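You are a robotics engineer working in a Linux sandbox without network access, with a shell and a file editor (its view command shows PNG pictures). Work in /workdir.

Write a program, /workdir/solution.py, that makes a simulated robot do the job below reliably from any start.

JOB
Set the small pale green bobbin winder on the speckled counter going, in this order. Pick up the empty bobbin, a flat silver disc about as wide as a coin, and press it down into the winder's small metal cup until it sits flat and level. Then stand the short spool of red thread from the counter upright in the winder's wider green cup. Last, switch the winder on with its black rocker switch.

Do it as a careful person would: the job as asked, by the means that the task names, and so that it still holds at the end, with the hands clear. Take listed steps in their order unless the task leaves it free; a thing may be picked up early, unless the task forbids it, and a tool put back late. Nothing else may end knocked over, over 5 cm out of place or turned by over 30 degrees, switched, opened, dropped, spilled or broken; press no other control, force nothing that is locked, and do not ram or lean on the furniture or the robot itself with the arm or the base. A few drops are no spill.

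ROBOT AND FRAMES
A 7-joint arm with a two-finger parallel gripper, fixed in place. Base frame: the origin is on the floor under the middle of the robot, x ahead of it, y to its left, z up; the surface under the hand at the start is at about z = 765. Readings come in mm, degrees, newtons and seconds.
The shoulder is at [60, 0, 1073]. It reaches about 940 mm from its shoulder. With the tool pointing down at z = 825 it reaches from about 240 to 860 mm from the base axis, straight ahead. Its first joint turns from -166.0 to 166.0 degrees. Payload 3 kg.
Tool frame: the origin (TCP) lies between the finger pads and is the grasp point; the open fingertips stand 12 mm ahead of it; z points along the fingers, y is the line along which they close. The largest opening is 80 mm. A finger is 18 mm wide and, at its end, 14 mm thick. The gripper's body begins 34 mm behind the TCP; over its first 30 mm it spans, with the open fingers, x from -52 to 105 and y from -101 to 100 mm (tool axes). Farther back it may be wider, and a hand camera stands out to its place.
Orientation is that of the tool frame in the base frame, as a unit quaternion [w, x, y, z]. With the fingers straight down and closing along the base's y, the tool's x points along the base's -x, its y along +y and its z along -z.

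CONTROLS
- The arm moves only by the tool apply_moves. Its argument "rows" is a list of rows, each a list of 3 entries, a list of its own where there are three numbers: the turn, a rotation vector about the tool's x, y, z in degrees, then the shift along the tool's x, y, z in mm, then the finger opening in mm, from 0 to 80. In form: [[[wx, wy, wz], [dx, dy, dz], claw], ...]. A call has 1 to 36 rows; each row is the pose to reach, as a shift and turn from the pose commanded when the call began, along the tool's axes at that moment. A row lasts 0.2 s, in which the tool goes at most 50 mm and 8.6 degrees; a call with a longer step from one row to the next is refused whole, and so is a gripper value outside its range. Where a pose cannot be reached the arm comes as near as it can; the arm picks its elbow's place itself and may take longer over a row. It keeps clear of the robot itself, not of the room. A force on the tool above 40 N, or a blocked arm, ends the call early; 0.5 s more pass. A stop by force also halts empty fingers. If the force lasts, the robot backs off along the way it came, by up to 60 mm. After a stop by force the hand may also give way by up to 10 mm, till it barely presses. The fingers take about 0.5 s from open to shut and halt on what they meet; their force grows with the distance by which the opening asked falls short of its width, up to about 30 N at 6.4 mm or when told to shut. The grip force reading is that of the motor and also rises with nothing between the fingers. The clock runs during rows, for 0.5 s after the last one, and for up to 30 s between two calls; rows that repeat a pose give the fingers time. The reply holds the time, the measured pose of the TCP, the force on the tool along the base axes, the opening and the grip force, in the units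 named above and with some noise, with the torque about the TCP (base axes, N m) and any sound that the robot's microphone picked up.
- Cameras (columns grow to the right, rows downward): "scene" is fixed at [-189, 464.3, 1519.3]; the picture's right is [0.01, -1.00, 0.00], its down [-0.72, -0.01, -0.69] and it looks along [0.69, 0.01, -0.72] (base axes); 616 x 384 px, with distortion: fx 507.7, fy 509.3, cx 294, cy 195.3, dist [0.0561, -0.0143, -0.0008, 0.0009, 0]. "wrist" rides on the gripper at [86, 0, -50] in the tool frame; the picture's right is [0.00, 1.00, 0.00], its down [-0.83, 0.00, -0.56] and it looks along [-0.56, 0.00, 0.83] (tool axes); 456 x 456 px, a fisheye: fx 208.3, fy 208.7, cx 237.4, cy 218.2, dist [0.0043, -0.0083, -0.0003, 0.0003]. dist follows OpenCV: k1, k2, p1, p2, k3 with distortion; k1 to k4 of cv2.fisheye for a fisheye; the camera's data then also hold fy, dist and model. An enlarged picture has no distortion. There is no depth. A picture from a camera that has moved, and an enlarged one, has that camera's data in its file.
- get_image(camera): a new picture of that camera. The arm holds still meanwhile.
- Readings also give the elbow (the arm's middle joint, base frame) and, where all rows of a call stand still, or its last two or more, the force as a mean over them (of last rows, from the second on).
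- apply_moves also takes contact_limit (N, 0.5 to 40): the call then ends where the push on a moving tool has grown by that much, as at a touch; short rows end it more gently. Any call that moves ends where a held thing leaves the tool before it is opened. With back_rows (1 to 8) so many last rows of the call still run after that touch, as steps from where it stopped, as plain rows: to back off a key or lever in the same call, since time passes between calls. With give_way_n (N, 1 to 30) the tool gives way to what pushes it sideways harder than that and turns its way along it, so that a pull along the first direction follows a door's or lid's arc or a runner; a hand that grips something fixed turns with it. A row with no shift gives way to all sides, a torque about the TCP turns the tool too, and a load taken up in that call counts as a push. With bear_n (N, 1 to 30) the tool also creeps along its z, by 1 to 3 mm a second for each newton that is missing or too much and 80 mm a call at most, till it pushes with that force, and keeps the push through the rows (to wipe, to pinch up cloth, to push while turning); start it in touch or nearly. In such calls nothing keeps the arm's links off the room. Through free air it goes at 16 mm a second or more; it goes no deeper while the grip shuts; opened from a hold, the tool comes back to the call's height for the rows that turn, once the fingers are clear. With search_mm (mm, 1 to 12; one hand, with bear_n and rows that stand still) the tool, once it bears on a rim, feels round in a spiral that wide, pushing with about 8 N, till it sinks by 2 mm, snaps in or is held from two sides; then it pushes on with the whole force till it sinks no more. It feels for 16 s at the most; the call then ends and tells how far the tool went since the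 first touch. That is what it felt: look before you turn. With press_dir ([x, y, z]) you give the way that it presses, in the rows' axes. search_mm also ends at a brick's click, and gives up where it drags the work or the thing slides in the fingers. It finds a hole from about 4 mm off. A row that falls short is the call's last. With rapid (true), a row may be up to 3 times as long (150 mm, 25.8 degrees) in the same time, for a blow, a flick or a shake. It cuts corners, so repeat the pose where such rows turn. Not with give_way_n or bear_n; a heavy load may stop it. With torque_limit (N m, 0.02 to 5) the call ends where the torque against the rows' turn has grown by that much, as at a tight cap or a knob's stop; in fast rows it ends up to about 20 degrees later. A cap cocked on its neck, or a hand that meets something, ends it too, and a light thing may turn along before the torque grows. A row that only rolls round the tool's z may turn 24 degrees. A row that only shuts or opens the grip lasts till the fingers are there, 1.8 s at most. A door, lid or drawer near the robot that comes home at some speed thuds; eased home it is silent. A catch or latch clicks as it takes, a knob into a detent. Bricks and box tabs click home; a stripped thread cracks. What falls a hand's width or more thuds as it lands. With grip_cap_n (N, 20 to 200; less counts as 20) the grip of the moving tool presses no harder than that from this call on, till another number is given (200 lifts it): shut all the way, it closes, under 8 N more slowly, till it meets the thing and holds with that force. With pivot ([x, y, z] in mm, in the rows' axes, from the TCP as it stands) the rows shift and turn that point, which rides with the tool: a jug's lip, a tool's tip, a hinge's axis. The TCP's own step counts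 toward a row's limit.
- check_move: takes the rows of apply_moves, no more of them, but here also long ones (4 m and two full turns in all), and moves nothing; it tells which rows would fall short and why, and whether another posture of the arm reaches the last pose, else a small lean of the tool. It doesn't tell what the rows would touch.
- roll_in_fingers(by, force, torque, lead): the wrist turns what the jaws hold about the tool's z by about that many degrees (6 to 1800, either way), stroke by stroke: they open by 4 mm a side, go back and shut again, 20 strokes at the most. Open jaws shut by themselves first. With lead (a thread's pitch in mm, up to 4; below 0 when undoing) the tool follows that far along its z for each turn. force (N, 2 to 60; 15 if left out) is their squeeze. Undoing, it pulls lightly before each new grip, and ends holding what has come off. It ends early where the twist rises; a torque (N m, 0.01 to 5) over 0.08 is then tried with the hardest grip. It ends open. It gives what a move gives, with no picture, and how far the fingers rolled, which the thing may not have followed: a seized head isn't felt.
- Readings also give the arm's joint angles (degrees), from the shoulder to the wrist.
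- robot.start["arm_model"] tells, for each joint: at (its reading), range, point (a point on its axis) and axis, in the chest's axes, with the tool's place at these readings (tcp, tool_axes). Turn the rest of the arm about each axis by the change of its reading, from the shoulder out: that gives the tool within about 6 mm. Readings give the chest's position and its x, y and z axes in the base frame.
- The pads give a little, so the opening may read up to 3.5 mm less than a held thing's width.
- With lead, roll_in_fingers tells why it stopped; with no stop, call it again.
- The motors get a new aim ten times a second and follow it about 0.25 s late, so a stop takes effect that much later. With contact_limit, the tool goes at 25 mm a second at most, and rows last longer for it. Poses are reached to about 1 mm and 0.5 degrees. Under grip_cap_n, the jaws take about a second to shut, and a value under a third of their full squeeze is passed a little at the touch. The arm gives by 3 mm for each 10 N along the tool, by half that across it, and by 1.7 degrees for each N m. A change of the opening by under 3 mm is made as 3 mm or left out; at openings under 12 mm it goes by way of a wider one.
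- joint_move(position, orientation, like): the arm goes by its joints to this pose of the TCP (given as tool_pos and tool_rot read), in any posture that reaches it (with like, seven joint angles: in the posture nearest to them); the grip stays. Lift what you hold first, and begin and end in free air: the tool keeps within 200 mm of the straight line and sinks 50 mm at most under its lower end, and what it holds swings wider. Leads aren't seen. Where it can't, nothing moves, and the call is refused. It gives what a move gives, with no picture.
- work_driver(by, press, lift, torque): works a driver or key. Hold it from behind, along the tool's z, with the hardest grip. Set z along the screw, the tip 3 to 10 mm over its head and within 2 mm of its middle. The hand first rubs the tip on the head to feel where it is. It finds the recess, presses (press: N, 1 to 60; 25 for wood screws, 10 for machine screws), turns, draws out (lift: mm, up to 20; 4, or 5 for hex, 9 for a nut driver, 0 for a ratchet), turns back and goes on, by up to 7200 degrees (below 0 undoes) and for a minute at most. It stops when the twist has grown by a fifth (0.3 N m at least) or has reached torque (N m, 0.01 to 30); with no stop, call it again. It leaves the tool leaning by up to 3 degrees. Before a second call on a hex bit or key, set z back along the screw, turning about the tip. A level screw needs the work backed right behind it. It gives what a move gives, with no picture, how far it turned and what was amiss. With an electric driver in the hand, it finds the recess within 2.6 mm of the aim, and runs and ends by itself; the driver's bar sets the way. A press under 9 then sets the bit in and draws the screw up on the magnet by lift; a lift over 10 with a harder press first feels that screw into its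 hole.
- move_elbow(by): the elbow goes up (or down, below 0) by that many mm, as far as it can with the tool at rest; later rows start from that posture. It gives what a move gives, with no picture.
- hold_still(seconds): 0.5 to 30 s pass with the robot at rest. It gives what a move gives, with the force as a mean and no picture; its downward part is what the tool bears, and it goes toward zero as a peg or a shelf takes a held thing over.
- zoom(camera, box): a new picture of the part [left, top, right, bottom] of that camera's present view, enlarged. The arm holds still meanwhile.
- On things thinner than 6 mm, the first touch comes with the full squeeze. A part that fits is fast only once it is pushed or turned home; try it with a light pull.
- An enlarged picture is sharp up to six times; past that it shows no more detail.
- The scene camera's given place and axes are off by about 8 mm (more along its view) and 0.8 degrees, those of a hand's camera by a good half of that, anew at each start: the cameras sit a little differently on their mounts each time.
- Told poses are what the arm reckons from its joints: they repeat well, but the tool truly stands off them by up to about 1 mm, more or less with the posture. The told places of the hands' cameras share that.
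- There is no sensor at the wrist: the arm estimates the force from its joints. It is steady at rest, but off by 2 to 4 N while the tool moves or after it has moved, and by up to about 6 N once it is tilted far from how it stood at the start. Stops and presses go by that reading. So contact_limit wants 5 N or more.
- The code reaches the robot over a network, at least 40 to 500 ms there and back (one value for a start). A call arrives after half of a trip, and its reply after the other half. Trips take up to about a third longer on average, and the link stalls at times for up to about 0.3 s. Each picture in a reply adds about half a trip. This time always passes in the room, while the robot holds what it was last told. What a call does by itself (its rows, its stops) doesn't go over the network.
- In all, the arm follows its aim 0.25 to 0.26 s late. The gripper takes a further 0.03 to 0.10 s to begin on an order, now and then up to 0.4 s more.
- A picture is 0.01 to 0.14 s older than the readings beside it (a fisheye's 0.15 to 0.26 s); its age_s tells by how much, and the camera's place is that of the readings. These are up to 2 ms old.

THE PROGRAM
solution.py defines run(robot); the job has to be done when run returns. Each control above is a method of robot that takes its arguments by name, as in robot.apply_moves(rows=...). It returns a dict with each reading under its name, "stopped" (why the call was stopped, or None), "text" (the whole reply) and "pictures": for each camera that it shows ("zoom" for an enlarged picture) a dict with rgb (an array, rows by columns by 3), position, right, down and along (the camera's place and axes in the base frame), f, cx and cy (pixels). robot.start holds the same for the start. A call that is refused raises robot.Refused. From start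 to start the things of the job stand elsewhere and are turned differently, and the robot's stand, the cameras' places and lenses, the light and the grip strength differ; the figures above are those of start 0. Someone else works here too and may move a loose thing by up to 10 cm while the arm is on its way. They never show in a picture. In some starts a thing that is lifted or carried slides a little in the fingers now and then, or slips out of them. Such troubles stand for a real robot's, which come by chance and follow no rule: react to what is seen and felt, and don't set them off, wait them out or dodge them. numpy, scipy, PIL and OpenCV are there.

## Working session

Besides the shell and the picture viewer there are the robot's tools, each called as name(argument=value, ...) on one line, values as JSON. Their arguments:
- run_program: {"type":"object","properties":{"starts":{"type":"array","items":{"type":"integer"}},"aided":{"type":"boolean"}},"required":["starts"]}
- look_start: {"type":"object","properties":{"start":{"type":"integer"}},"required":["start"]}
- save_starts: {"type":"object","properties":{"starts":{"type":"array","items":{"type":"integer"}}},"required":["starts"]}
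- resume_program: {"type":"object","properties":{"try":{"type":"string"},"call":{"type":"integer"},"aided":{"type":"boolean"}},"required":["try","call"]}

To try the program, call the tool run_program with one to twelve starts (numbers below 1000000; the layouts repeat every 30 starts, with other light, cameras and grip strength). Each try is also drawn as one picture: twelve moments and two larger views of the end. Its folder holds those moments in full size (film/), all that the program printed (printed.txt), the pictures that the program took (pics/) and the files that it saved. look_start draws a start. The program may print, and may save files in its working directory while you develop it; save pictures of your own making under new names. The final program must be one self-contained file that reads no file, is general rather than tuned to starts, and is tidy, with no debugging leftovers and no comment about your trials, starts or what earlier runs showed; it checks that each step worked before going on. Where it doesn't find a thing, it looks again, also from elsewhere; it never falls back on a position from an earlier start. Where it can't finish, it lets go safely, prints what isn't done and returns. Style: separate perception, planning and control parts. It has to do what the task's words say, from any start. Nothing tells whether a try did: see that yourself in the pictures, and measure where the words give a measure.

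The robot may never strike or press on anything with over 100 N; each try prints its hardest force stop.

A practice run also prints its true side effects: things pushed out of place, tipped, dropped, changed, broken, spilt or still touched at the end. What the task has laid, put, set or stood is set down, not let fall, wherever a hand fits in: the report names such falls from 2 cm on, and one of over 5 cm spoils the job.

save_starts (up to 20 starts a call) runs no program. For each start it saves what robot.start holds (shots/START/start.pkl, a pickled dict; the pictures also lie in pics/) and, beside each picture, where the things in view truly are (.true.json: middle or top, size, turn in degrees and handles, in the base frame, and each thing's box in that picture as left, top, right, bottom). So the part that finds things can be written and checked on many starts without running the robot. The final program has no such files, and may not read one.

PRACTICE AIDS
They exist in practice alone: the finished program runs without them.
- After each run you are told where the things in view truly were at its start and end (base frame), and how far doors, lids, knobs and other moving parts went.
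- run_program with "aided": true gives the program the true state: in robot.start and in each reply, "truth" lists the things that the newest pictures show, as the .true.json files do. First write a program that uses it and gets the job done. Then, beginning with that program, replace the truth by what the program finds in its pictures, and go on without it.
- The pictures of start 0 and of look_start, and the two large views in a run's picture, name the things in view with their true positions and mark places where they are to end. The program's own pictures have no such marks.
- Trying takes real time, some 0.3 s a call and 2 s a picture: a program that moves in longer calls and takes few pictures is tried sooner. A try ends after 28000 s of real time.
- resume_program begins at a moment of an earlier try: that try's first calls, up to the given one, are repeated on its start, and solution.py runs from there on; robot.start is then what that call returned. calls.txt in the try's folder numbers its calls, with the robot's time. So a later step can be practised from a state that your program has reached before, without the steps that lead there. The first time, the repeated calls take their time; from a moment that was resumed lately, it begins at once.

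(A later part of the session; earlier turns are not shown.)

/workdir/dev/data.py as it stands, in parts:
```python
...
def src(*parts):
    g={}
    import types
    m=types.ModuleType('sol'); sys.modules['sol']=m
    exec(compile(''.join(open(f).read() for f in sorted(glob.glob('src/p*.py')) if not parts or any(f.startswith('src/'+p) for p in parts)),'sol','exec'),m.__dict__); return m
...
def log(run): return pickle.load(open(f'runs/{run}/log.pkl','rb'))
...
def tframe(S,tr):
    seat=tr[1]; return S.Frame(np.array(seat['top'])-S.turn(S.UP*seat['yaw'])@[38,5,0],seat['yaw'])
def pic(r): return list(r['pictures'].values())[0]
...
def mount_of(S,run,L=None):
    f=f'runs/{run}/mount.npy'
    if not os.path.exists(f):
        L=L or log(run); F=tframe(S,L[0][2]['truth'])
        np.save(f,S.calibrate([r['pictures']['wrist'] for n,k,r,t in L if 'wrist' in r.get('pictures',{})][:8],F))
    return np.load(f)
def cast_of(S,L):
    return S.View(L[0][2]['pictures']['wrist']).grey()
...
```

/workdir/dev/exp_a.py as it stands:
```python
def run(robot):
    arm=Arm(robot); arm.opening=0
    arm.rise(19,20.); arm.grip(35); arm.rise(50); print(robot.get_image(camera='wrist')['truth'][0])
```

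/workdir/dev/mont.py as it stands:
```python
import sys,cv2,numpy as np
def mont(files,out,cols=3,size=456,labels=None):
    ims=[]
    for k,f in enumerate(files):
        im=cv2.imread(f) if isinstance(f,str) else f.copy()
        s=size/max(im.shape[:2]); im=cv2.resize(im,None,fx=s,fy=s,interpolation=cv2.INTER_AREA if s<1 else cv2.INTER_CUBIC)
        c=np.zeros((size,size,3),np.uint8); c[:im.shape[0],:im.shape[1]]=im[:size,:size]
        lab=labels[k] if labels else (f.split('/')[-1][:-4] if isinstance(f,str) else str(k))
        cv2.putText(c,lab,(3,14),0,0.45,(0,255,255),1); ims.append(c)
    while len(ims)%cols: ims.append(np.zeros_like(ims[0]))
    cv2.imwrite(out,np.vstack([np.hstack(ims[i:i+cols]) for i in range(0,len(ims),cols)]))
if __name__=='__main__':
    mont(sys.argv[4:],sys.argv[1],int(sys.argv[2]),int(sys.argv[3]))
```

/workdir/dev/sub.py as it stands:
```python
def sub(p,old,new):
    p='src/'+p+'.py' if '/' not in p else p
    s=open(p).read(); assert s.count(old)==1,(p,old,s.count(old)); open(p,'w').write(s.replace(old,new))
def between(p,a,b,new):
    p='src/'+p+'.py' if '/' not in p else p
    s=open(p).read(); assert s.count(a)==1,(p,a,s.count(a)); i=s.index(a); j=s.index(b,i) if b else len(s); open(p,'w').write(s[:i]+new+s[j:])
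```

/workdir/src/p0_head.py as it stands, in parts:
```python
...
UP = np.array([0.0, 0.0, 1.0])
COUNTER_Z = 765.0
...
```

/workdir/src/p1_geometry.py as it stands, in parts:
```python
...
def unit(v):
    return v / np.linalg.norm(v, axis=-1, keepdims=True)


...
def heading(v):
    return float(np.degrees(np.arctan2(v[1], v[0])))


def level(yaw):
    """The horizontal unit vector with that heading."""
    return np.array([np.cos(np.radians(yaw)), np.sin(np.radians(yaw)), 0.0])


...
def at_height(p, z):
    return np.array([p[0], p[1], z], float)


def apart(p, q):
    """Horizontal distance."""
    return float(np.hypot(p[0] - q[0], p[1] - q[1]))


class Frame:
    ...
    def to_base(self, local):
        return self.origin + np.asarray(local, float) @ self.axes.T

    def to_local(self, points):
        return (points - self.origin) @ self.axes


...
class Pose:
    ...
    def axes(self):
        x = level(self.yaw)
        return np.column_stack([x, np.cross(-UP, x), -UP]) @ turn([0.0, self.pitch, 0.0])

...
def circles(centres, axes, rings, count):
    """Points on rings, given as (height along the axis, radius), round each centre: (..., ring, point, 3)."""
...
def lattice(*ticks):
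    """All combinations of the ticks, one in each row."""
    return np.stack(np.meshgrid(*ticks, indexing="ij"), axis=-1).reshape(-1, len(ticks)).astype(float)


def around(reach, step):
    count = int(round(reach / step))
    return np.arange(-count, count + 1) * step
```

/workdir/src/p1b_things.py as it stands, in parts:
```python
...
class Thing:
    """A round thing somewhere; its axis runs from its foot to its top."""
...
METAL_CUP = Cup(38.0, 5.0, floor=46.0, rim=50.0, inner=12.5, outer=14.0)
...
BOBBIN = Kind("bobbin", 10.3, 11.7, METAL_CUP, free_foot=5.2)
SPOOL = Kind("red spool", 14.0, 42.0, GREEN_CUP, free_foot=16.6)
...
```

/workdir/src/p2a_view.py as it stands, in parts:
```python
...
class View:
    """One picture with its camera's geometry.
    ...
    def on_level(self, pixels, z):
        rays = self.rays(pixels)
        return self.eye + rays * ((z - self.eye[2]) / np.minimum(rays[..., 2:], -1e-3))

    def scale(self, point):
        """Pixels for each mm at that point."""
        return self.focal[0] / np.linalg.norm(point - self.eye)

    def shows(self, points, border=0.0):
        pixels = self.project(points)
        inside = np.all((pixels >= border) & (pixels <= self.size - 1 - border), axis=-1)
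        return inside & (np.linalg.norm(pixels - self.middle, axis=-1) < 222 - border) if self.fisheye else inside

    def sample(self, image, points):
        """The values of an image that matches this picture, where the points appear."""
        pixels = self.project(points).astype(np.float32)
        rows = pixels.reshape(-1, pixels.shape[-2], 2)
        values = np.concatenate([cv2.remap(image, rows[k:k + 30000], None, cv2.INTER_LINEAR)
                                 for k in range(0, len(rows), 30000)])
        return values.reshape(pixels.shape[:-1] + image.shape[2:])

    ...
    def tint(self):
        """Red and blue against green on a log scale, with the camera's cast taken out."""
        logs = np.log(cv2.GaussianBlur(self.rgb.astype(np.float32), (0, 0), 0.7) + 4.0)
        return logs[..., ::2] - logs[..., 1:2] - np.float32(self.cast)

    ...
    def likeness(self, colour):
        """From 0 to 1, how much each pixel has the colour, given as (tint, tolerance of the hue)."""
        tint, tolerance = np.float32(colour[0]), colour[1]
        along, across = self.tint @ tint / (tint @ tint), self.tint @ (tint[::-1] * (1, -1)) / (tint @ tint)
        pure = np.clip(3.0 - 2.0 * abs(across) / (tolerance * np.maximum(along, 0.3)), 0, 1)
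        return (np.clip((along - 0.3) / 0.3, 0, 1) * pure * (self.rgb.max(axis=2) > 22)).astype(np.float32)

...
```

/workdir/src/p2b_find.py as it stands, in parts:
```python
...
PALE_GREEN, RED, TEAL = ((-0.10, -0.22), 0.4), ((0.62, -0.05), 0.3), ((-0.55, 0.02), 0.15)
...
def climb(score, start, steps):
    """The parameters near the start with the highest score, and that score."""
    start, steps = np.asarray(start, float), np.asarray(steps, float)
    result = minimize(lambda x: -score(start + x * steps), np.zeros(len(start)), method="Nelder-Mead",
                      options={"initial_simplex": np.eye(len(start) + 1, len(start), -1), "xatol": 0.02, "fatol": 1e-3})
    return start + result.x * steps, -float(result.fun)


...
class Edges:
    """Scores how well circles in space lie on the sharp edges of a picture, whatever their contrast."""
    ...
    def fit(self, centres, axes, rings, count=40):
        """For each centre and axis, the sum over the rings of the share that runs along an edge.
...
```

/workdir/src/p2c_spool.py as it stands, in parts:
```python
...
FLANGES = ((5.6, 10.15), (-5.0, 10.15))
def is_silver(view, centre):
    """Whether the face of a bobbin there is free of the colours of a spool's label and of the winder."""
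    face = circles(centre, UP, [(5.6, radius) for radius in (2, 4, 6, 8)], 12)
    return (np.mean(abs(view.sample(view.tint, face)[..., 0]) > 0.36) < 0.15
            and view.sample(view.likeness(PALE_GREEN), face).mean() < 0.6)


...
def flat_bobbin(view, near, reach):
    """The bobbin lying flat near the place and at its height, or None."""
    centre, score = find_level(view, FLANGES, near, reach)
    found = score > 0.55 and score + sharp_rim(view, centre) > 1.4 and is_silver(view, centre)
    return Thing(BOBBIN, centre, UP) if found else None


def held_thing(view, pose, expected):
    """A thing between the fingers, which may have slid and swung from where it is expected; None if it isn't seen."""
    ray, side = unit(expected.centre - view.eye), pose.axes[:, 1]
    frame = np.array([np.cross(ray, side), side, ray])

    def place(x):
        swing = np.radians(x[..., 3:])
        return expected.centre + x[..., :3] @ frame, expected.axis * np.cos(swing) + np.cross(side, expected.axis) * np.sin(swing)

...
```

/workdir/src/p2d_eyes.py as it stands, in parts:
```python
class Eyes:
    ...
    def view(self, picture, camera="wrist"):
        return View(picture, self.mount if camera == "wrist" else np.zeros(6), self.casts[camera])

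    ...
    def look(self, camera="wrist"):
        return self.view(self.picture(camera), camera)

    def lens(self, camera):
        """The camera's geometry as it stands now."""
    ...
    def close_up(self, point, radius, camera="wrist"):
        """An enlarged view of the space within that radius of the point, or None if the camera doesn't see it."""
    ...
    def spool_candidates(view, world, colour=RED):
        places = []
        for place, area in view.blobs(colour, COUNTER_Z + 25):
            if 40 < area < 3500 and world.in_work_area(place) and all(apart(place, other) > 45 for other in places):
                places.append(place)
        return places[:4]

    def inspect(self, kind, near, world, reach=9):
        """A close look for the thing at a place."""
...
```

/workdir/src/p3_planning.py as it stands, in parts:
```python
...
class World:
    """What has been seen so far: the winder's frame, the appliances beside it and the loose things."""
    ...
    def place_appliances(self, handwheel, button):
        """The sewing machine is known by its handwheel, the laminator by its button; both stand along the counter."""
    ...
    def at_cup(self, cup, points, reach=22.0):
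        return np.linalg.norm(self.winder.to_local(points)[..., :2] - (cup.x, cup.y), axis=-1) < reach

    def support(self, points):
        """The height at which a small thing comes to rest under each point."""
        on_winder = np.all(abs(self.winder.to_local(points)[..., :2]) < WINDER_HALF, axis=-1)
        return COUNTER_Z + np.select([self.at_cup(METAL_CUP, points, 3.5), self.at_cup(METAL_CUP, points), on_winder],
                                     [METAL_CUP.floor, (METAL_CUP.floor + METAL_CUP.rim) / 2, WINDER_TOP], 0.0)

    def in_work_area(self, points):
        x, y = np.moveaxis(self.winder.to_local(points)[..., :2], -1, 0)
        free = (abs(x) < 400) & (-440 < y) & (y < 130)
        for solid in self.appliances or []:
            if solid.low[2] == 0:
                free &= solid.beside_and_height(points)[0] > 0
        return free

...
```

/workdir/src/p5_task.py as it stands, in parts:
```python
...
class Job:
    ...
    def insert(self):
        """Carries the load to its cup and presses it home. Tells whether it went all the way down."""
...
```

View /workdir/m0.png

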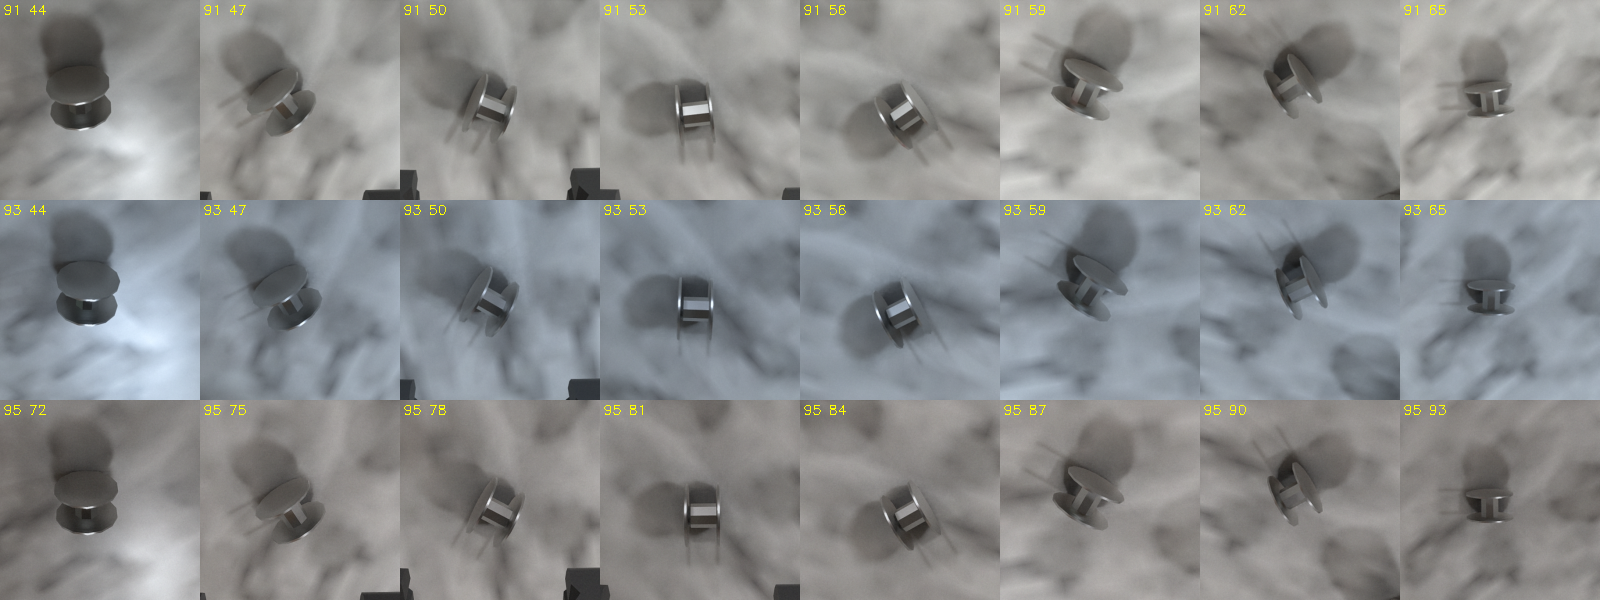

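```bash
cd /workdir && python - <<'E'
import sys; sys.path.insert(0,'dev')
from sub import *
sub('p2c_spool','''def held_thing(''','''def tumbled_bobbin(view, near, reach):
    """The bobbin leaning or on its edge, and its score. near lies on the surface that bears it."""
    def place(x):
        tilt, yaw = np.radians(x[..., 2]), np.radians(x[..., 3])
        axis = np.stack([np.sin(tilt) * np.cos(yaw), np.sin(tilt) * np.sin(yaw), np.cos(tilt)], axis=-1)
        rise = BOBBIN.radius * abs(np.sin(tilt)) + BOBBIN.height / 2 * abs(np.cos(tilt))
        return near + np.stack([x[..., 0], x[..., 1], rise], axis=-1), axis

    def facing(x):
        centre, axis = place(x)
        return (unit(view.eye - centre) * axis).sum(axis=-1)

    step, edges = 1.5, Edges(view)
    ticks = around(reach, step)
    tries = np.vstack([lattice(ticks, ticks, (tilt,), range(0, 360, gap)) for tilt, gap in ((22, 45), (45, 24), (68, 20), (90, 10))])
    tries = tries[facing(tries) > 0.25]
    rough = Edges(view, max(1.4, 0.7 * step * view.scale(near))).fit(*place(tries), FLANGES, 28)
    fits = [climb(lambda x: edges.fit(*place(x[None]), FLANGES, 80)[0] - 5 * max(0.0, 0.25 - facing(x)), start, (0.5, 0.5, 4, 4))
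            for start in tries[np.argsort(-rough)[:4]]]
    x, score = max(fits, key=lambda fit: fit[1])
    return Thing(BOBBIN, *place(x)), score


def held_thing(''')
E
cat > dev/edgetest.py <<'E'
import sys; sys.path.insert(0,'dev')
from data import *
S=src('p0','p1','p2'); ims=[];labs=[]; rng=np.random.default_rng(0)
for run in('017_start91','017_start93','017_start95'):
    L=log(run); idx=[i for i,x in enumerate(L) if x[0]=='zoom' and x[3]=='edge']; c=np.array(L[-1][2].get('truth',L[idx[-1]][2].get('truth'))[0]['centre']); m=mount_of(S,run); cast=cast_of(S,L)
    ax=S.level(L[idx[0]][2]['truth'][1]['yaw']+50)
    for n,i in enumerate(idx):
        v=S.View(pic(L[i][2]),m,cast); near=S.at_height(c+rng.uniform(-5,5,3),765); t=time.time()
        th,s=S.tumbled_bobbin(v,near,9); t=time.time()-t
        fl=S.flat_bobbin(v,near+S.UP*5.85,9)
        print(run[-2:],i,'far' if n%2 else 'near','facing %.2f'%abs(S.unit(v.eye-c)@ax),'score %.2f'%s,(th.centre-c).round(1),'tilt %.0f dhd %.0f'%(th.tilt,(S.heading(th.axis)-S.heading(ax)+90)%180-90),'FLAT' if fl else '','%.1fs'%t)
E
python dev/edgetest.py
```

```text
91 44 near facing 0.61 score 1.29 [-2.1  0.5  0.4] tilt 89 dhd 3  0.3s
91 45 far facing 0.61 score 1.40 [-0.5  0.5  1.2] tilt 101 dhd 6  0.3s
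91 47 near facing 0.45 score 1.28 [-1.6 -0.1  0.3] tilt 90 dhd 5  0.3s
91 48 far facing 0.45 score 1.44 [-0.3  0.1  1.1] tilt 41 dhd 25  0.2s
91 50 near facing 0.22 score 0.29 [ 1.3 -1.5 -0.9] tilt 21 dhd -4  0.2s
91 51 far facing 0.22 score 0.75 [ 0.4 -1.   0.6] tilt 93 dhd -74  0.2s
91 53 near facing 0.02 score 0.36 [-6.5  6.6  1.7] tilt 51 dhd -7  0.3s
91 54 far facing 0.02 score 0.83 [3.5 0.4 0.7] tilt 94 dhd -82  0.2s
91 56 near facing 0.15 score 0.41 [ 3.8 -3.   1.8] tilt 55 dhd 4  0.3s
91 57 far facing 0.15 score 0.71 [-1.4  0.8  0. ] tilt 28 dhd -76  0.2s
91 59 near facing 0.27 score 1.38 [-1.1 -0.4  0.3] tilt 90 dhd 6  0.3s
91 60 far facing 0.27 score 1.30 [-2.1  0.1  0.3] tilt 90 dhd 7  0.2s
91 62 near facing 0.19 score 0.61 [-0.  -0.2  0.4] tilt 91 dhd 14  0.2s
91 63 far facing 0.19 score 0.78 [-0.   0.4  0.8] tilt 85 dhd 16  0.2s
91 65 near facing 0.19 score 0.44 [2.7 2.6 1.4] tilt 45 dhd -40  0.2s
91 66 far facing 0.19 score 0.60 [2.6 2.1 1.4] tilt 45 dhd -43  0.2s
91 68 near facing 0.01 score 0.52 [ 3.2 -1.1  1.6] tilt 49 dhd 5  0.2s
91 69 far facing 0.01 score 0.65 [ 3.5 -0.4  1.3] tilt 42 dhd -7  0.2s
91 71 near facing 0.09 score 0.34 [1.4 2.1 1.3] tilt 44 dhd -45  0.3s
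91 72 far facing 0.09 score 0.71 [-4.4 -0.5  1.6] tilt 48 dhd 13  0.2s
91 74 near facing 0.09 score 0.49 [ 0.9  1.4 -1.3] tilt 18 dhd 37  0.2s
91 75 far facing 0.09 score 1.06 [-1.5  0.1  1.7] tilt 70 dhd 9  0.2s
93 44 near facing 0.64 score 1.37 [-0.9 -1.   0.4] tilt 91 dhd -2  0.2s
93 45 far facing 0.64 score 1.24 [-1.5 -0.4 -1.4] tilt 17 dhd -15  0.2s
93 47 near facing 0.47 score 1.21 [-1.  -0.7  0.5] tilt 92 dhd -0  0.2s
93 48 far facing 0.47 score 1.20 [-0.3 -1.   0.4] tilt 89 dhd -4  0.2s
93 50 near facing 0.23 score 0.37 [-0.4 -2.8  1.6] tilt 72 dhd 0  0.3s
93 51 far facing 0.23 score 0.90 [ 0.3 -2.   0.6] tilt 87 dhd -79  0.2s
93 53 near facing 0.00 score 0.41 [-4.3  1.5  0.4] tilt 91 dhd 85  0.2s
93 54 far facing 0.00 score 0.81 [-3.   2.3  0.6] tilt 87 dhd 75  0.2s
93 56 near facing 0.18 score 0.31 [-2.9  2.7  1.1] tilt 40 dhd 70  0.2s
93 57 far facing 0.18 score 0.75 [-2.8  0.5  0.5] tilt 88 dhd 74  0.2s
93 59 near facing 0.30 score 1.42 [-1.  -1.8  0.3] tilt 90 dhd -2  0.3s
93 60 far facing 0.30 score 1.20 [-1.  -1.3  0.4] tilt 91 dhd -1  0.3s
93 62 near facing 0.22 score 1.06 [-0.6 -2.8  1.8] tilt 67 dhd -16  0.3s
93 63 far facing 0.22 score 1.05 [-1.1 -1.7  0.6] tilt 87 dhd -2  0.3s
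93 65 near facing 0.22 score 0.43 [-9.1  6.1  0.4] tilt 89 dhd -8  0.2s
93 66 far facing 0.22 score 0.66 [-5.7  2.8  1.6] tilt 71 dhd 23  0.2s
93 68 near facing 0.00 score 0.62 [ 3.5 -3.2  1.8] tilt 56 dhd 8  0.2s
93 69 far facing 0.00 score 0.58 [-12.8  10.8   1.7] tilt 68 dhd 21  0.2s
93 71 near facing 0.10 score 0.43 [ 2.4 -2.3  1.5] tilt 48 dhd 8  0.2s
93 72 far facing 0.10 score 0.46 [ 3.4 -1.7  1.8] tilt 64 dhd -81  0.2s
93 74 near facing 0.11 score 0.34 [12.8 -8.2 -0.7] tilt 22 dhd -50  0.2s
93 75 far facing 0.11 score 0.62 [ 2.5 -3.7  1.8] tilt 64 dhd 19  0.2s
95 72 near facing 0.59 score 1.11 [-0.4 -1.   0.5] tilt 88 dhd -0  0.2s
95 73 far facing 0.59 score 1.29 [-0.9 -0.6 -1.3] tilt 18 dhd 2 FLAT 0.2s
95 75 near facing 0.41 score 1.21 [-1.1 -1.   0.3] tilt 90 dhd 1  0.3s
95 76 far facing 0.41 score 1.33 [ 0.5 -0.8  1.2] tilt 42 dhd 18  0.2s
95 78 near facing 0.18 score 0.30 [ 2.4  1.1 -0.4] tilt 25 dhd -52  0.2s
95 79 far facing 0.18 score 0.75 [-1.8 -0.9  0.6] tilt 86 dhd -71  0.2s
95 81 near facing 0.02 score 0.28 [-5.  -1.6  0.4] tilt 89 dhd 86  0.2s
95 82 far facing 0.02 score 0.66 [ 0.  -1.4  0.3] tilt 90 dhd -88  0.2s
95 84 near facing 0.17 score 0.24 [ 4.5 -0.5  0.6] tilt 87 dhd 77  0.2s
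95 85 far facing 0.17 score 0.63 [ 4.8 -0.3  1.5] tilt 46 dhd 88  0.2s
95 87 near facing 0.28 score 1.31 [-0.5 -2.   0.3] tilt 90 dhd 1  0.3s
95 88 far facing 0.28 score 1.19 [-0.9 -1.7  0.4] tilt 89 dhd 1  0.2s
95 90 near facing 0.22 score 1.19 [ 0.1 -1.7  0.6] tilt 87 dhd 1  0.3s
95 91 far facing 0.23 score 1.18 [ 0.1 -1.1  0.5] tilt 88 dhd 2  0.2s
95 93 near facing 0.18 score 0.34 [ 1.2  0.2 -0.3] tilt 25 dhd 2  0.3s
95 94 far facing 0.18 score 0.52 [ 2.   0.8 -0.7] tilt 22 dhd -0  0.2s
95 96 near facing 0.01 score 0.29 [13.5  2.   1.3] tilt 42 dhd 90  0.2s
95 97 far facing 0.01 score 0.57 [-6.8  4.6  1.8] tilt 66 dhd 16  0.2s
95 99 near facing 0.07 score 0.45 [ 2.3  1.  -1.1] tilt 19 dhd -47  0.2s
95 100 far facing 0.07 score 0.50 [ 0.5  0.7 -1.6] tilt 16 dhd -6  0.2s
95 102 near facing 0.11 score 0.46 [5.4 0.1 1.7] tilt 68 dhd -22  0.2s
95 103 far facing 0.11 score 0.73 [ 0.4 -1.8  1.7] tilt 70 dhd -2  0.2s
```

```bash
cd /workdir && sed -i 's/tries = tries\[facing(tries) > 0.25\]/tries = tries[facing(tries) > 0.04]/; s/5 \* max(0.0, 0.25 - facing(x))/5 * max(0.0, 0.04 - facing(x))/' src/p2c_spool.py && python dev/edgetest.py | awk '{printf "%s\n",$0}' | sed 's/facing //; s/score //; s/ *0\..s$//' | paste - - | cut -c1-150
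```

```text
91 44 near 0.61 1.29 [-2.1  0.5  0.4] tilt 89 dhd 3	91 45 far 0.61 1.40 [-0.5  0.5  1.2] tilt 101 dhd 6
91 47 near 0.45 1.28 [-1.6 -0.1  0.3] tilt 90 dhd 5	91 48 far 0.45 1.44 [-0.3  0.1  1.1] tilt 41 dhd 25
91 50 near 0.22 1.06 [-1.8  1.   0.6] tilt 87 dhd 6	91 51 far 0.22 0.95 [-15.8  13.8   0.9] tilt 84 dhd 30
91 53 near 0.02 1.16 [-1.5  1.2  0.4] tilt 89 dhd 1	91 54 far 0.02 0.83 [3.5 0.4 0.7] tilt 94 dhd -82
91 56 near 0.15 0.42 [0.9 3.8 0.6] tilt 87 dhd -10	91 57 far 0.15 0.83 [13.1  4.3  1.7] tilt 70 dhd 17
91 59 near 0.27 1.33 [-1.1 -0.7  0.4] tilt 89 dhd 6	91 60 far 0.27 1.30 [-2.1  0.1  0.3] tilt 90 dhd 7
91 62 near 0.19 1.22 [-1.2  0.   0.6] tilt 87 dhd 8	91 63 far 0.19 1.19 [-1.5 -0.4  0.4] tilt 89 dhd 7
91 65 near 0.19 1.30 [-1.5 -0.5  0.3] tilt 90 dhd 6	91 66 far 0.19 1.12 [-2.  -0.3  0.6] tilt 87 dhd 6
91 68 near 0.01 1.14 [-3.4  8.6  0.4] tilt 89 dhd 4	91 69 far 0.01 0.65 [ 3.5 -0.4  1.3] tilt 42 dhd -7
91 71 near 0.09 1.26 [-3.1  0.6  0.3] tilt 90 dhd 6	91 72 far 0.09 1.08 [-2.9  6.2  0.6] tilt 93 dhd 5
91 74 near 0.09 1.09 [-1.1 -2.8  0.5] tilt 92 dhd 5	91 75 far 0.09 1.26 [-1.5 -0.2  1.6] tilt 72 dhd 9
93 44 near 0.64 1.37 [-0.9 -1.   0.4] tilt 91 dhd -2	93 45 far 0.64 1.24 [-1.5 -0.4 -1.4] tilt 17 dhd -15
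93 47 near 0.47 1.21 [-1.  -0.7  0.5] tilt 92 dhd -0	93 48 far 0.47 1.20 [-0.3 -1.   0.4] tilt 89 dhd -4
93 50 near 0.23 1.27 [-0.7 -0.5  0.3] tilt 90 dhd -2	93 51 far 0.23 0.95 [-9.7 -7.8  0.4] tilt 91 dhd 47
93 53 near 0.00 1.36 [-0.   0.8  0.3] tilt 90 dhd -3	93 54 far 0.00 0.81 [-3.   2.3  0.6] tilt 87 dhd 75
93 56 near 0.18 0.66 [ 2.6 -0.1  0.7] tilt 94 dhd -15	93 57 far 0.18 0.75 [-2.8  0.5  0.5] tilt 88 dhd 74
93 59 near 0.30 1.42 [-1.  -1.8  0.3] tilt 90 dhd -2	93 60 far 0.30 1.20 [-1.  -1.3  0.3] tilt 90 dhd -1
93 62 near 0.22 1.13 [-1.1 -2.7  0.4] tilt 89 dhd -3	93 63 far 0.22 1.05 [-1.  -1.7  0.4] tilt 89 dhd -2
93 65 near 0.22 1.38 [-1.2 -0.8  0.3] tilt 90 dhd -2	93 66 far 0.22 1.08 [-2.  -0.3  1.5] tilt 75 dhd -4
93 68 near 0.00 1.22 [6.3 7.4 0.5] tilt 88 dhd -4	93 69 far 0.00 0.76 [ 2.2 -5.7  0.4] tilt 91 dhd 85
93 71 near 0.10 0.40 [ 1.3 -5.3  0.4] tilt 91 dhd 84	93 72 far 0.10 0.86 [ 2.2 -7.1  0.6] tilt 93 dhd 86
93 74 near 0.11 1.31 [-1.4 -1.2  0.5] tilt 92 dhd 2	93 75 far 0.11 1.21 [-2.2 -0.9  0.5] tilt 88 dhd 3
95 72 near 0.59 1.11 [-0.4 -1.   0.5] tilt 88 dhd -0	95 73 far 0.59 1.29 [-0.9 -0.6 -1.3] tilt 18 dhd 2 FLAT
95 75 near 0.41 1.21 [-1.1 -1.   0.3] tilt 90 dhd 1	95 76 far 0.41 1.33 [ 0.5 -0.8  1.2] tilt 42 dhd 18
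95 78 near 0.18 0.30 [ 2.4  1.1 -0.4] tilt 25 dhd -52	95 79 far 0.18 0.75 [-1.8 -0.9  0.6] tilt 86 dhd -71
95 81 near 0.02 1.25 [-1.2  0.3  0.6] tilt 87 dhd 2	95 82 far 0.02 0.68 [  3.6 -11.6   1.7] tilt 69 dhd 72
95 84 near 0.17 0.73 [-0.4  0.6  0.7] tilt 94 dhd 4	95 85 far 0.17 0.63 [ 4.8 -0.3  1.5] tilt 46 dhd 88
95 87 near 0.28 1.31 [-0.5 -2.   0.3] tilt 90 dhd 1	95 88 far 0.28 1.19 [-0.9 -1.7  0.3] tilt 90 dhd 1
95 90 near 0.22 1.19 [ 0.8 -0.8  1.8] tilt 66 dhd -10	95 91 far 0.23 1.18 [ 0.1 -1.1  0.5] tilt 88 dhd 2
95 93 near 0.18 1.27 [-0.9 -1.3  0.3] tilt 90 dhd 1	95 94 far 0.18 0.91 [-2.4 -1.7  0.4] tilt 89 dhd 7
95 96 near 0.01 0.40 [ 4.6 -3.2  0.7] tilt 86 dhd 86	95 97 far 0.01 0.67 [ 4.5 -2.5  0.7] tilt 86 dhd 86
95 99 near 0.07 0.45 [ 2.3  1.  -1.1] tilt 19 dhd -47	95 100 far 0.07 1.22 [-1.7 -1.3  0.5] tilt 92 dhd 6
95 102 near 0.11 1.35 [-0.6 -2.4  0.4] tilt 89 dhd 4	95 103 far 0.11 1.38 [ 0.6 -2.   1.5] tilt 75 dhd -2
```

```bash
cd /workdir && cat > /tmp/a.py <<'E'
import sys; sys.path.insert(0,'dev')
from data import *
S=src('p0','p1','p2'); ims=[];labs=[]
for run in('017_start91','017_start93','017_start95'):
    L=log(run); idx=[i for i,x in enumerate(L) if x[0]=='zoom' and x[3]=='edge']; m=mount_of(S,run); cast=cast_of(S,L)
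    for i in (idx[15],idx[17],idx[21]):
        v=S.View(pic(L[i][2]),m,cast); g=np.log(v.rgb.astype(np.float32).mean(2)+12)
        c=cv2.GaussianBlur(g,(0,0),1.0)-cv2.GaussianBlur(g,(0,0),1.8); e=abs(c)
        ims+= [v.rgb[...,::-1].copy(),cv2.cvtColor(np.clip(e*4000,0,255).astype(np.uint8),cv2.COLOR_GRAY2BGR)]; labs+=['%s %d'%(run[-2:],i),'']
mont(ims,'m0.png',6,270,labs)
E
python /tmp/a.py
```

```text
(no output)
```

View /workdir/m0.png

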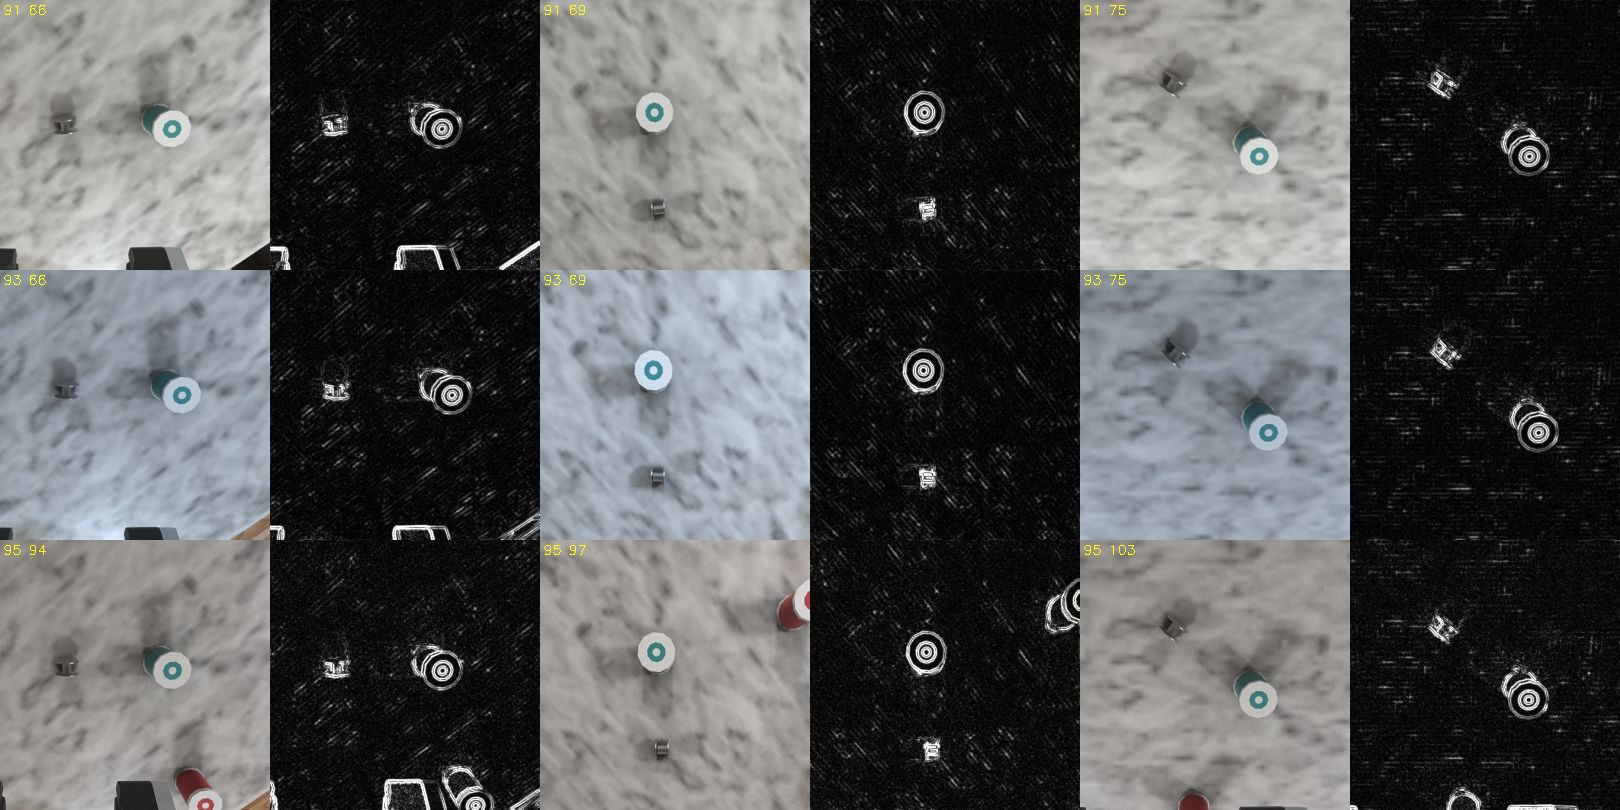

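```bash
cd /workdir && python - <<'E'
import sys; sys.path.insert(0,'dev')
from sub import *
between('p2c_spool','def is_silver','def sharp_rim','''def is_silver(view, centre, axis=UP):
    """Whether the face of a bobbin there is free of the colours of a spool's label and of the winder."""
    face = circles(centre, axis, [(5.6, radius) for radius in (2, 4, 6, 8)], 12)
    return (np.mean(abs(view.sample(view.tint, face)[..., 0]) > 0.36) < 0.15
            and view.sample(view.likeness(PALE_GREEN), face).mean() < 0.6)


def peaks(centres, scores, least):
    """Up to five (score, centre) that reach that score and lie a bobbin's width apart."""
    found, scores = [], scores.copy()
    while len(found) < 5 and scores.max(initial=0.0) > least:
        found.append((scores.max(), centres[scores.argmax()]))
        scores[np.linalg.norm(centres - found[-1][1], axis=1) < 22] = 0.0
    return found


def round_spots(view, centres):
    """Those of the centres that look most like a bobbin lying flat, as (score, centre)."""
    return [spot for spot in peaks(centres, Edges(view).fit(centres, UP, FLANGES, 28), 0.55) if is_silver(view, spot[1])]


def sharp_spots(view, centres):
    """Those of the centres with a small, colourless cluster of edges sharper than the counter's, as (score, centre)."""
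    logs = np.log(view.rgb.mean(axis=2, dtype=np.float32) + 12.0)
    crisp = abs(cv2.GaussianBlur(logs, (0, 0), 1.0) - cv2.GaussianBlur(logs, (0, 0), 1.8))
    sharp = np.clip(crisp / (3.0 * np.median(crisp) + 1e-4) - 1.0, 0, 1) - 3 * (abs(view.tint[..., 0]) > 0.36)
    sharp = cv2.GaussianBlur(np.float32(sharp), (0, 0), 1.5 * view.scale(centres[0]))
    rings = view.sample(sharp, circles(centres, unit(view.eye - centres), [(0, r) for r in (2, 5, 8, 17, 21)], 12))
    return peaks(centres, rings[:, :3].mean(axis=(1, 2)) - 1.5 * abs(rings[:, 3:]).mean(axis=(1, 2)), 0.2)


''')
between('p2c_spool','def tumbled_bobbin','def held_thing','''def tumbled_bobbin(view, near, reach):
    """The bobbin leaning or on its edge with a face toward the camera, or None. near lies on what bears it."""
    def place(x):
        tilt, yaw = np.radians(x[..., 2]), np.radians(x[..., 3])
        axis = np.stack([np.sin(tilt) * np.cos(yaw), np.sin(tilt) * np.sin(yaw), np.cos(tilt)], axis=-1)
        rise = BOBBIN.radius * abs(np.sin(tilt)) + BOBBIN.height / 2 * abs(np.cos(tilt))
        return near + np.stack([x[..., 0], x[..., 1], rise], axis=-1), axis

    def averted(x):
        centre, axis = place(x)
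        return np.maximum(0.25 - (unit(view.eye - centre) * axis).sum(axis=-1), 0.0)

    ticks, edges = around(reach, 1.5), Edges(view)
    tries = np.vstack([lattice(ticks, ticks, (tilt,), range(0, 360, step))
                       for tilt, step in ((22, 45), (45, 24), (68, 15), (90, 6))])
    tries = tries[averted(tries) == 0]
    rough = Edges(view, max(1.4, view.scale(near))).fit(*place(tries), FLANGES, 28)
    fits = [climb(lambda x: edges.fit(*place(x[None]), FLANGES, 80)[0] - 5 * averted(x), start, (0.5, 0.5, 4, 4))
            for start in tries[np.argsort(-rough)[:6]]]
    x, score = max(fits, key=lambda fit: fit[1])
    global LAST; LAST = score
    return Thing(BOBBIN, *place(x)) if score > 0.95 and is_silver(view, *place(x)) else None


''')
between('p2d_eyes','    def inspect','        top = world.winder','''    def inspect(self, kind, near, world, reach=9):
        """A close look for the thing at a place."""
        view = self.close_up(near, 48 if kind is SPOOL else 23 + reach)
        if view is None:
            return None
        if kind is BOBBIN:
            ground, close = at_height(near, world.support(near)), np.linalg.norm(view.eye - near) < 200
            return (flat_bobbin(view, ground + UP * kind.height / 2, reach)
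                    or (tumbled_bobbin(view, ground, reach) if close else None))
''')
between('p2d_eyes','    def scan','    def load','''    def tiles(self, world, middle, reach):
        """Enlarged views that cover that reach round a place, each with the centres that a bobbin could have in it.

        The metal cup is left out: from the side, the light on its empty floor looks like a bobbin.
        """
        count = int(np.ceil(reach / max(0.32 * (self.lens("wrist").eye[2] - COUNTER_Z), 65.0)))
        ticks, half = (np.arange(count) * 2 + 1 - count) * reach / count, reach / count + 4
        for offset in lattice(ticks, ticks, (0,)):
            centres = middle + (offset + lattice(around(half, 1.1), around(half, 1.1), (0,))) @ world.winder.axes.T
            centres[:, 2] = world.support(centres) + BOBBIN.height / 2
            centres = centres[world.in_work_area(centres) & ~world.at_cup(METAL_CUP, centres)]
            view = self.close_up(centres.mean(axis=0), half + 22) if len(centres) > 500 else None
            if view is not None:
                yield view, centres[view.shows(centres, 5 * view.scale(centres[0]))]

    def scan(self, kind, world, middle, reach):
        """Looks for the thing within that reach of a place. Returns it or None, and places worth a nearer look."""
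        def best(spots):
            return [place for _, place in sorted(spots, key=lambda spot: -spot[0])[:4]]

        if kind is SPOOL:
            places = [place for place in self.spool_candidates(self.look(), world) if apart(place, middle) < reach * 1.5]
            hints = []
        else:
            tiles = [(view, centres) for view, centres in self.tiles(world, middle, reach) if len(centres)]
            places = best(spot for view, centres in tiles for spot in round_spots(view, centres))
            hints = best(spot for view, centres in tiles for spot in sharp_spots(view, centres[::3]))
        return next(filter(None, (self.inspect(kind, place, world) for place in places)), None), hints

''')
E
cat > dev/spottest.py <<'E'
import sys,os; sys.path.insert(0,'dev')
from data import *
S=src('p0','p1','p2','p3_')
for run in sys.argv[1:]:
    L=log(run); m=mount_of(S,run); cast=cast_of(S,L); tr=L[0][2]['truth']; F=tframe(S,tr); w=S.World(F); w.place_appliances(F.to_base((-157.5,-101,0)),F.to_base((215,-61,0))); pos=[];neg=[]
    for i,(n,k,r,t) in enumerate(L):
        tr=r.get('truth') or tr
        if n=='zoom' and (t.endswith('scan:bobbin') or (t=='edge' and L[i-1][0]=='zoom')):
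            v=S.View(pic(r),m,cast); mid=v.on_level(v.size/2,771); half=0.8*228/v.scale(mid)
            c=mid+S.lattice(S.around(half,1.9),S.around(half,1.9),(0,))@F.axes.T; c[:,2]=w.support(c)+5.85; c=c[w.in_work_area(c)&~w.at_cup(S.METAL_CUP,c)]
            if not len(c): continue
            c=c[v.shows(c,5*v.scale(c[0]))]
            if not len(c): continue
            sp=S.sharp_spots(v,c); b=np.array(tr[0]['centre'])
            if np.linalg.norm((c-b)[:,:2],axis=1).min()<3: pos.append(max([(round(s,2),round(S.apart(p,b))) for s,p in sp if S.apart(p,b)<14],default=0))
            neg+=[(round(s,2),*F.to_local(p)[:2].round().astype(int).tolist()) for s,p in sp if S.apart(p,b)>=14]
    print(run,'POS',pos,'NEG',sorted(neg)[::-1][:6])
E
python dev/spottest.py 017_start91 017_start93 017_start95 014_start90 014_start102 015_start108 015_start111 012_start110 | sed 's/np.float32//g; s/np.float64//g; s/[()]\+/ /g'
```

```text
017_start91 POS [ 0.48 , 7 ,  0.59 , 5 ,  0.54 , 5 ,  0.72 , 1 ,  0.69 , 2 ,  0.71 , 5 ,  0.66 , 6 ,  0.67 , 3 ,  0.66 , 2 ,  0.74 , 2 ,  0.69 , 3 ,  0.66 , 1 ] NEG [ 0.78 , -4, -24 ,  0.71 , 0, -30 ,  0.71 , -163, -193 ,  0.66 , -104, -246 ,  0.64 , 98, -425 ,  0.61 , -114, -412 ]
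017_start93 POS [ 0.48 , 12 ,  0.51 , 12 ,  0.51 , 8 ,  0.61 , 0 ,  0.77 , 1 ,  0.76 , 2 ,  0.66 , 3 ,  0.64 , 1 ,  0.67 , 5 ,  0.75 , 1 ,  0.73 , 3 ,  0.71 , 2 ] NEG [ 0.75 , 1, -28 ,  0.68 , 5, -30 ,  0.65 , -164, -199 ,  0.62 , -104, -245 ,  0.62 , -117, -353 ,  0.61 , -151, -104 ]
017_start95 POS [ 0.42 , 14 ,  0.45 , 13 , 0,  0.4 , 13 , 0,  0.33 , 10 ,  0.37 , 12 , 0,  0.3 , 11 , 0,  0.57 , 6 ,  0.75 , 5 ,  0.77 , 1 ,  0.75 , 1 ,  0.66 , 6 ,  0.53 , 3 ,  0.66 , 3 ,  0.74 , 1 ,  0.72 , 3 ,  0.64 , 1 ] NEG [ 0.69 , 1, -30 ,  0.65 , -108, -247 ,  0.65 , -163, -171 ,  0.64 , 1, -29 ,  0.61 , 191, -403 ,  0.6 , 124, -429 ]
014_start90 POS [ 0.5 , 12 ,  0.59 , 11 , 0, 0, 0,  0.41 , 12 , 0,  0.41 , 12 ,  0.41 , 11 ] NEG [ 0.69 , -109, -246 ,  0.66 , -109, -246 ,  0.65 , -4, -38 ,  0.61 , 79, 9 ,  0.61 , 1, -28 ,  0.6 , 2, -28 ]
014_start102 POS [ 0.53 , 6 ,  0.49 , 8 ] NEG [ 0.74 , 0, -28 ,  0.56 , 0, 76 ,  0.53 , 4, 40 ,  0.51 , -230, -218 ,  0.5 , -28, 61 ,  0.49 , -217, 98 ]
015_start108 POS [ 0.43 , 9 ,  0.49 , 9 ,  0.44 , 9 ,  0.45 , 11 , 0,  0.35 , 12 ] NEG [ 0.68 , -3, -27 ,  0.59 , 117, -120 ,  0.56 , -3, 77 ,  0.52 , -1, 37 ,  0.51 , -207, 88 ,  0.49 , -230, 129 ]
015_start111 POS [ 0.32 , 8 ,  0.3 , 10 , 0] NEG [ 0.6 , 0, -30 ,  0.58 , 63, 126 ,  0.56 , 0, 73 ,  0.55 , 62, 120 ,  0.52 , 200, 12 ,  0.51 , 11, 113 ]
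012_start110 POS [ 0.54 , 8 ,  0.57 , 11 ,  0.5 , 10 ,  0.57 , 8 ] NEG [ 0.62 , 0, -28 ,  0.59 , -1, 73 ,  0.56 , 16, 130 ,  0.56 , 2, 39 ,  0.56 , -259, -242 ,  0.52 , 142, -280 ]
```

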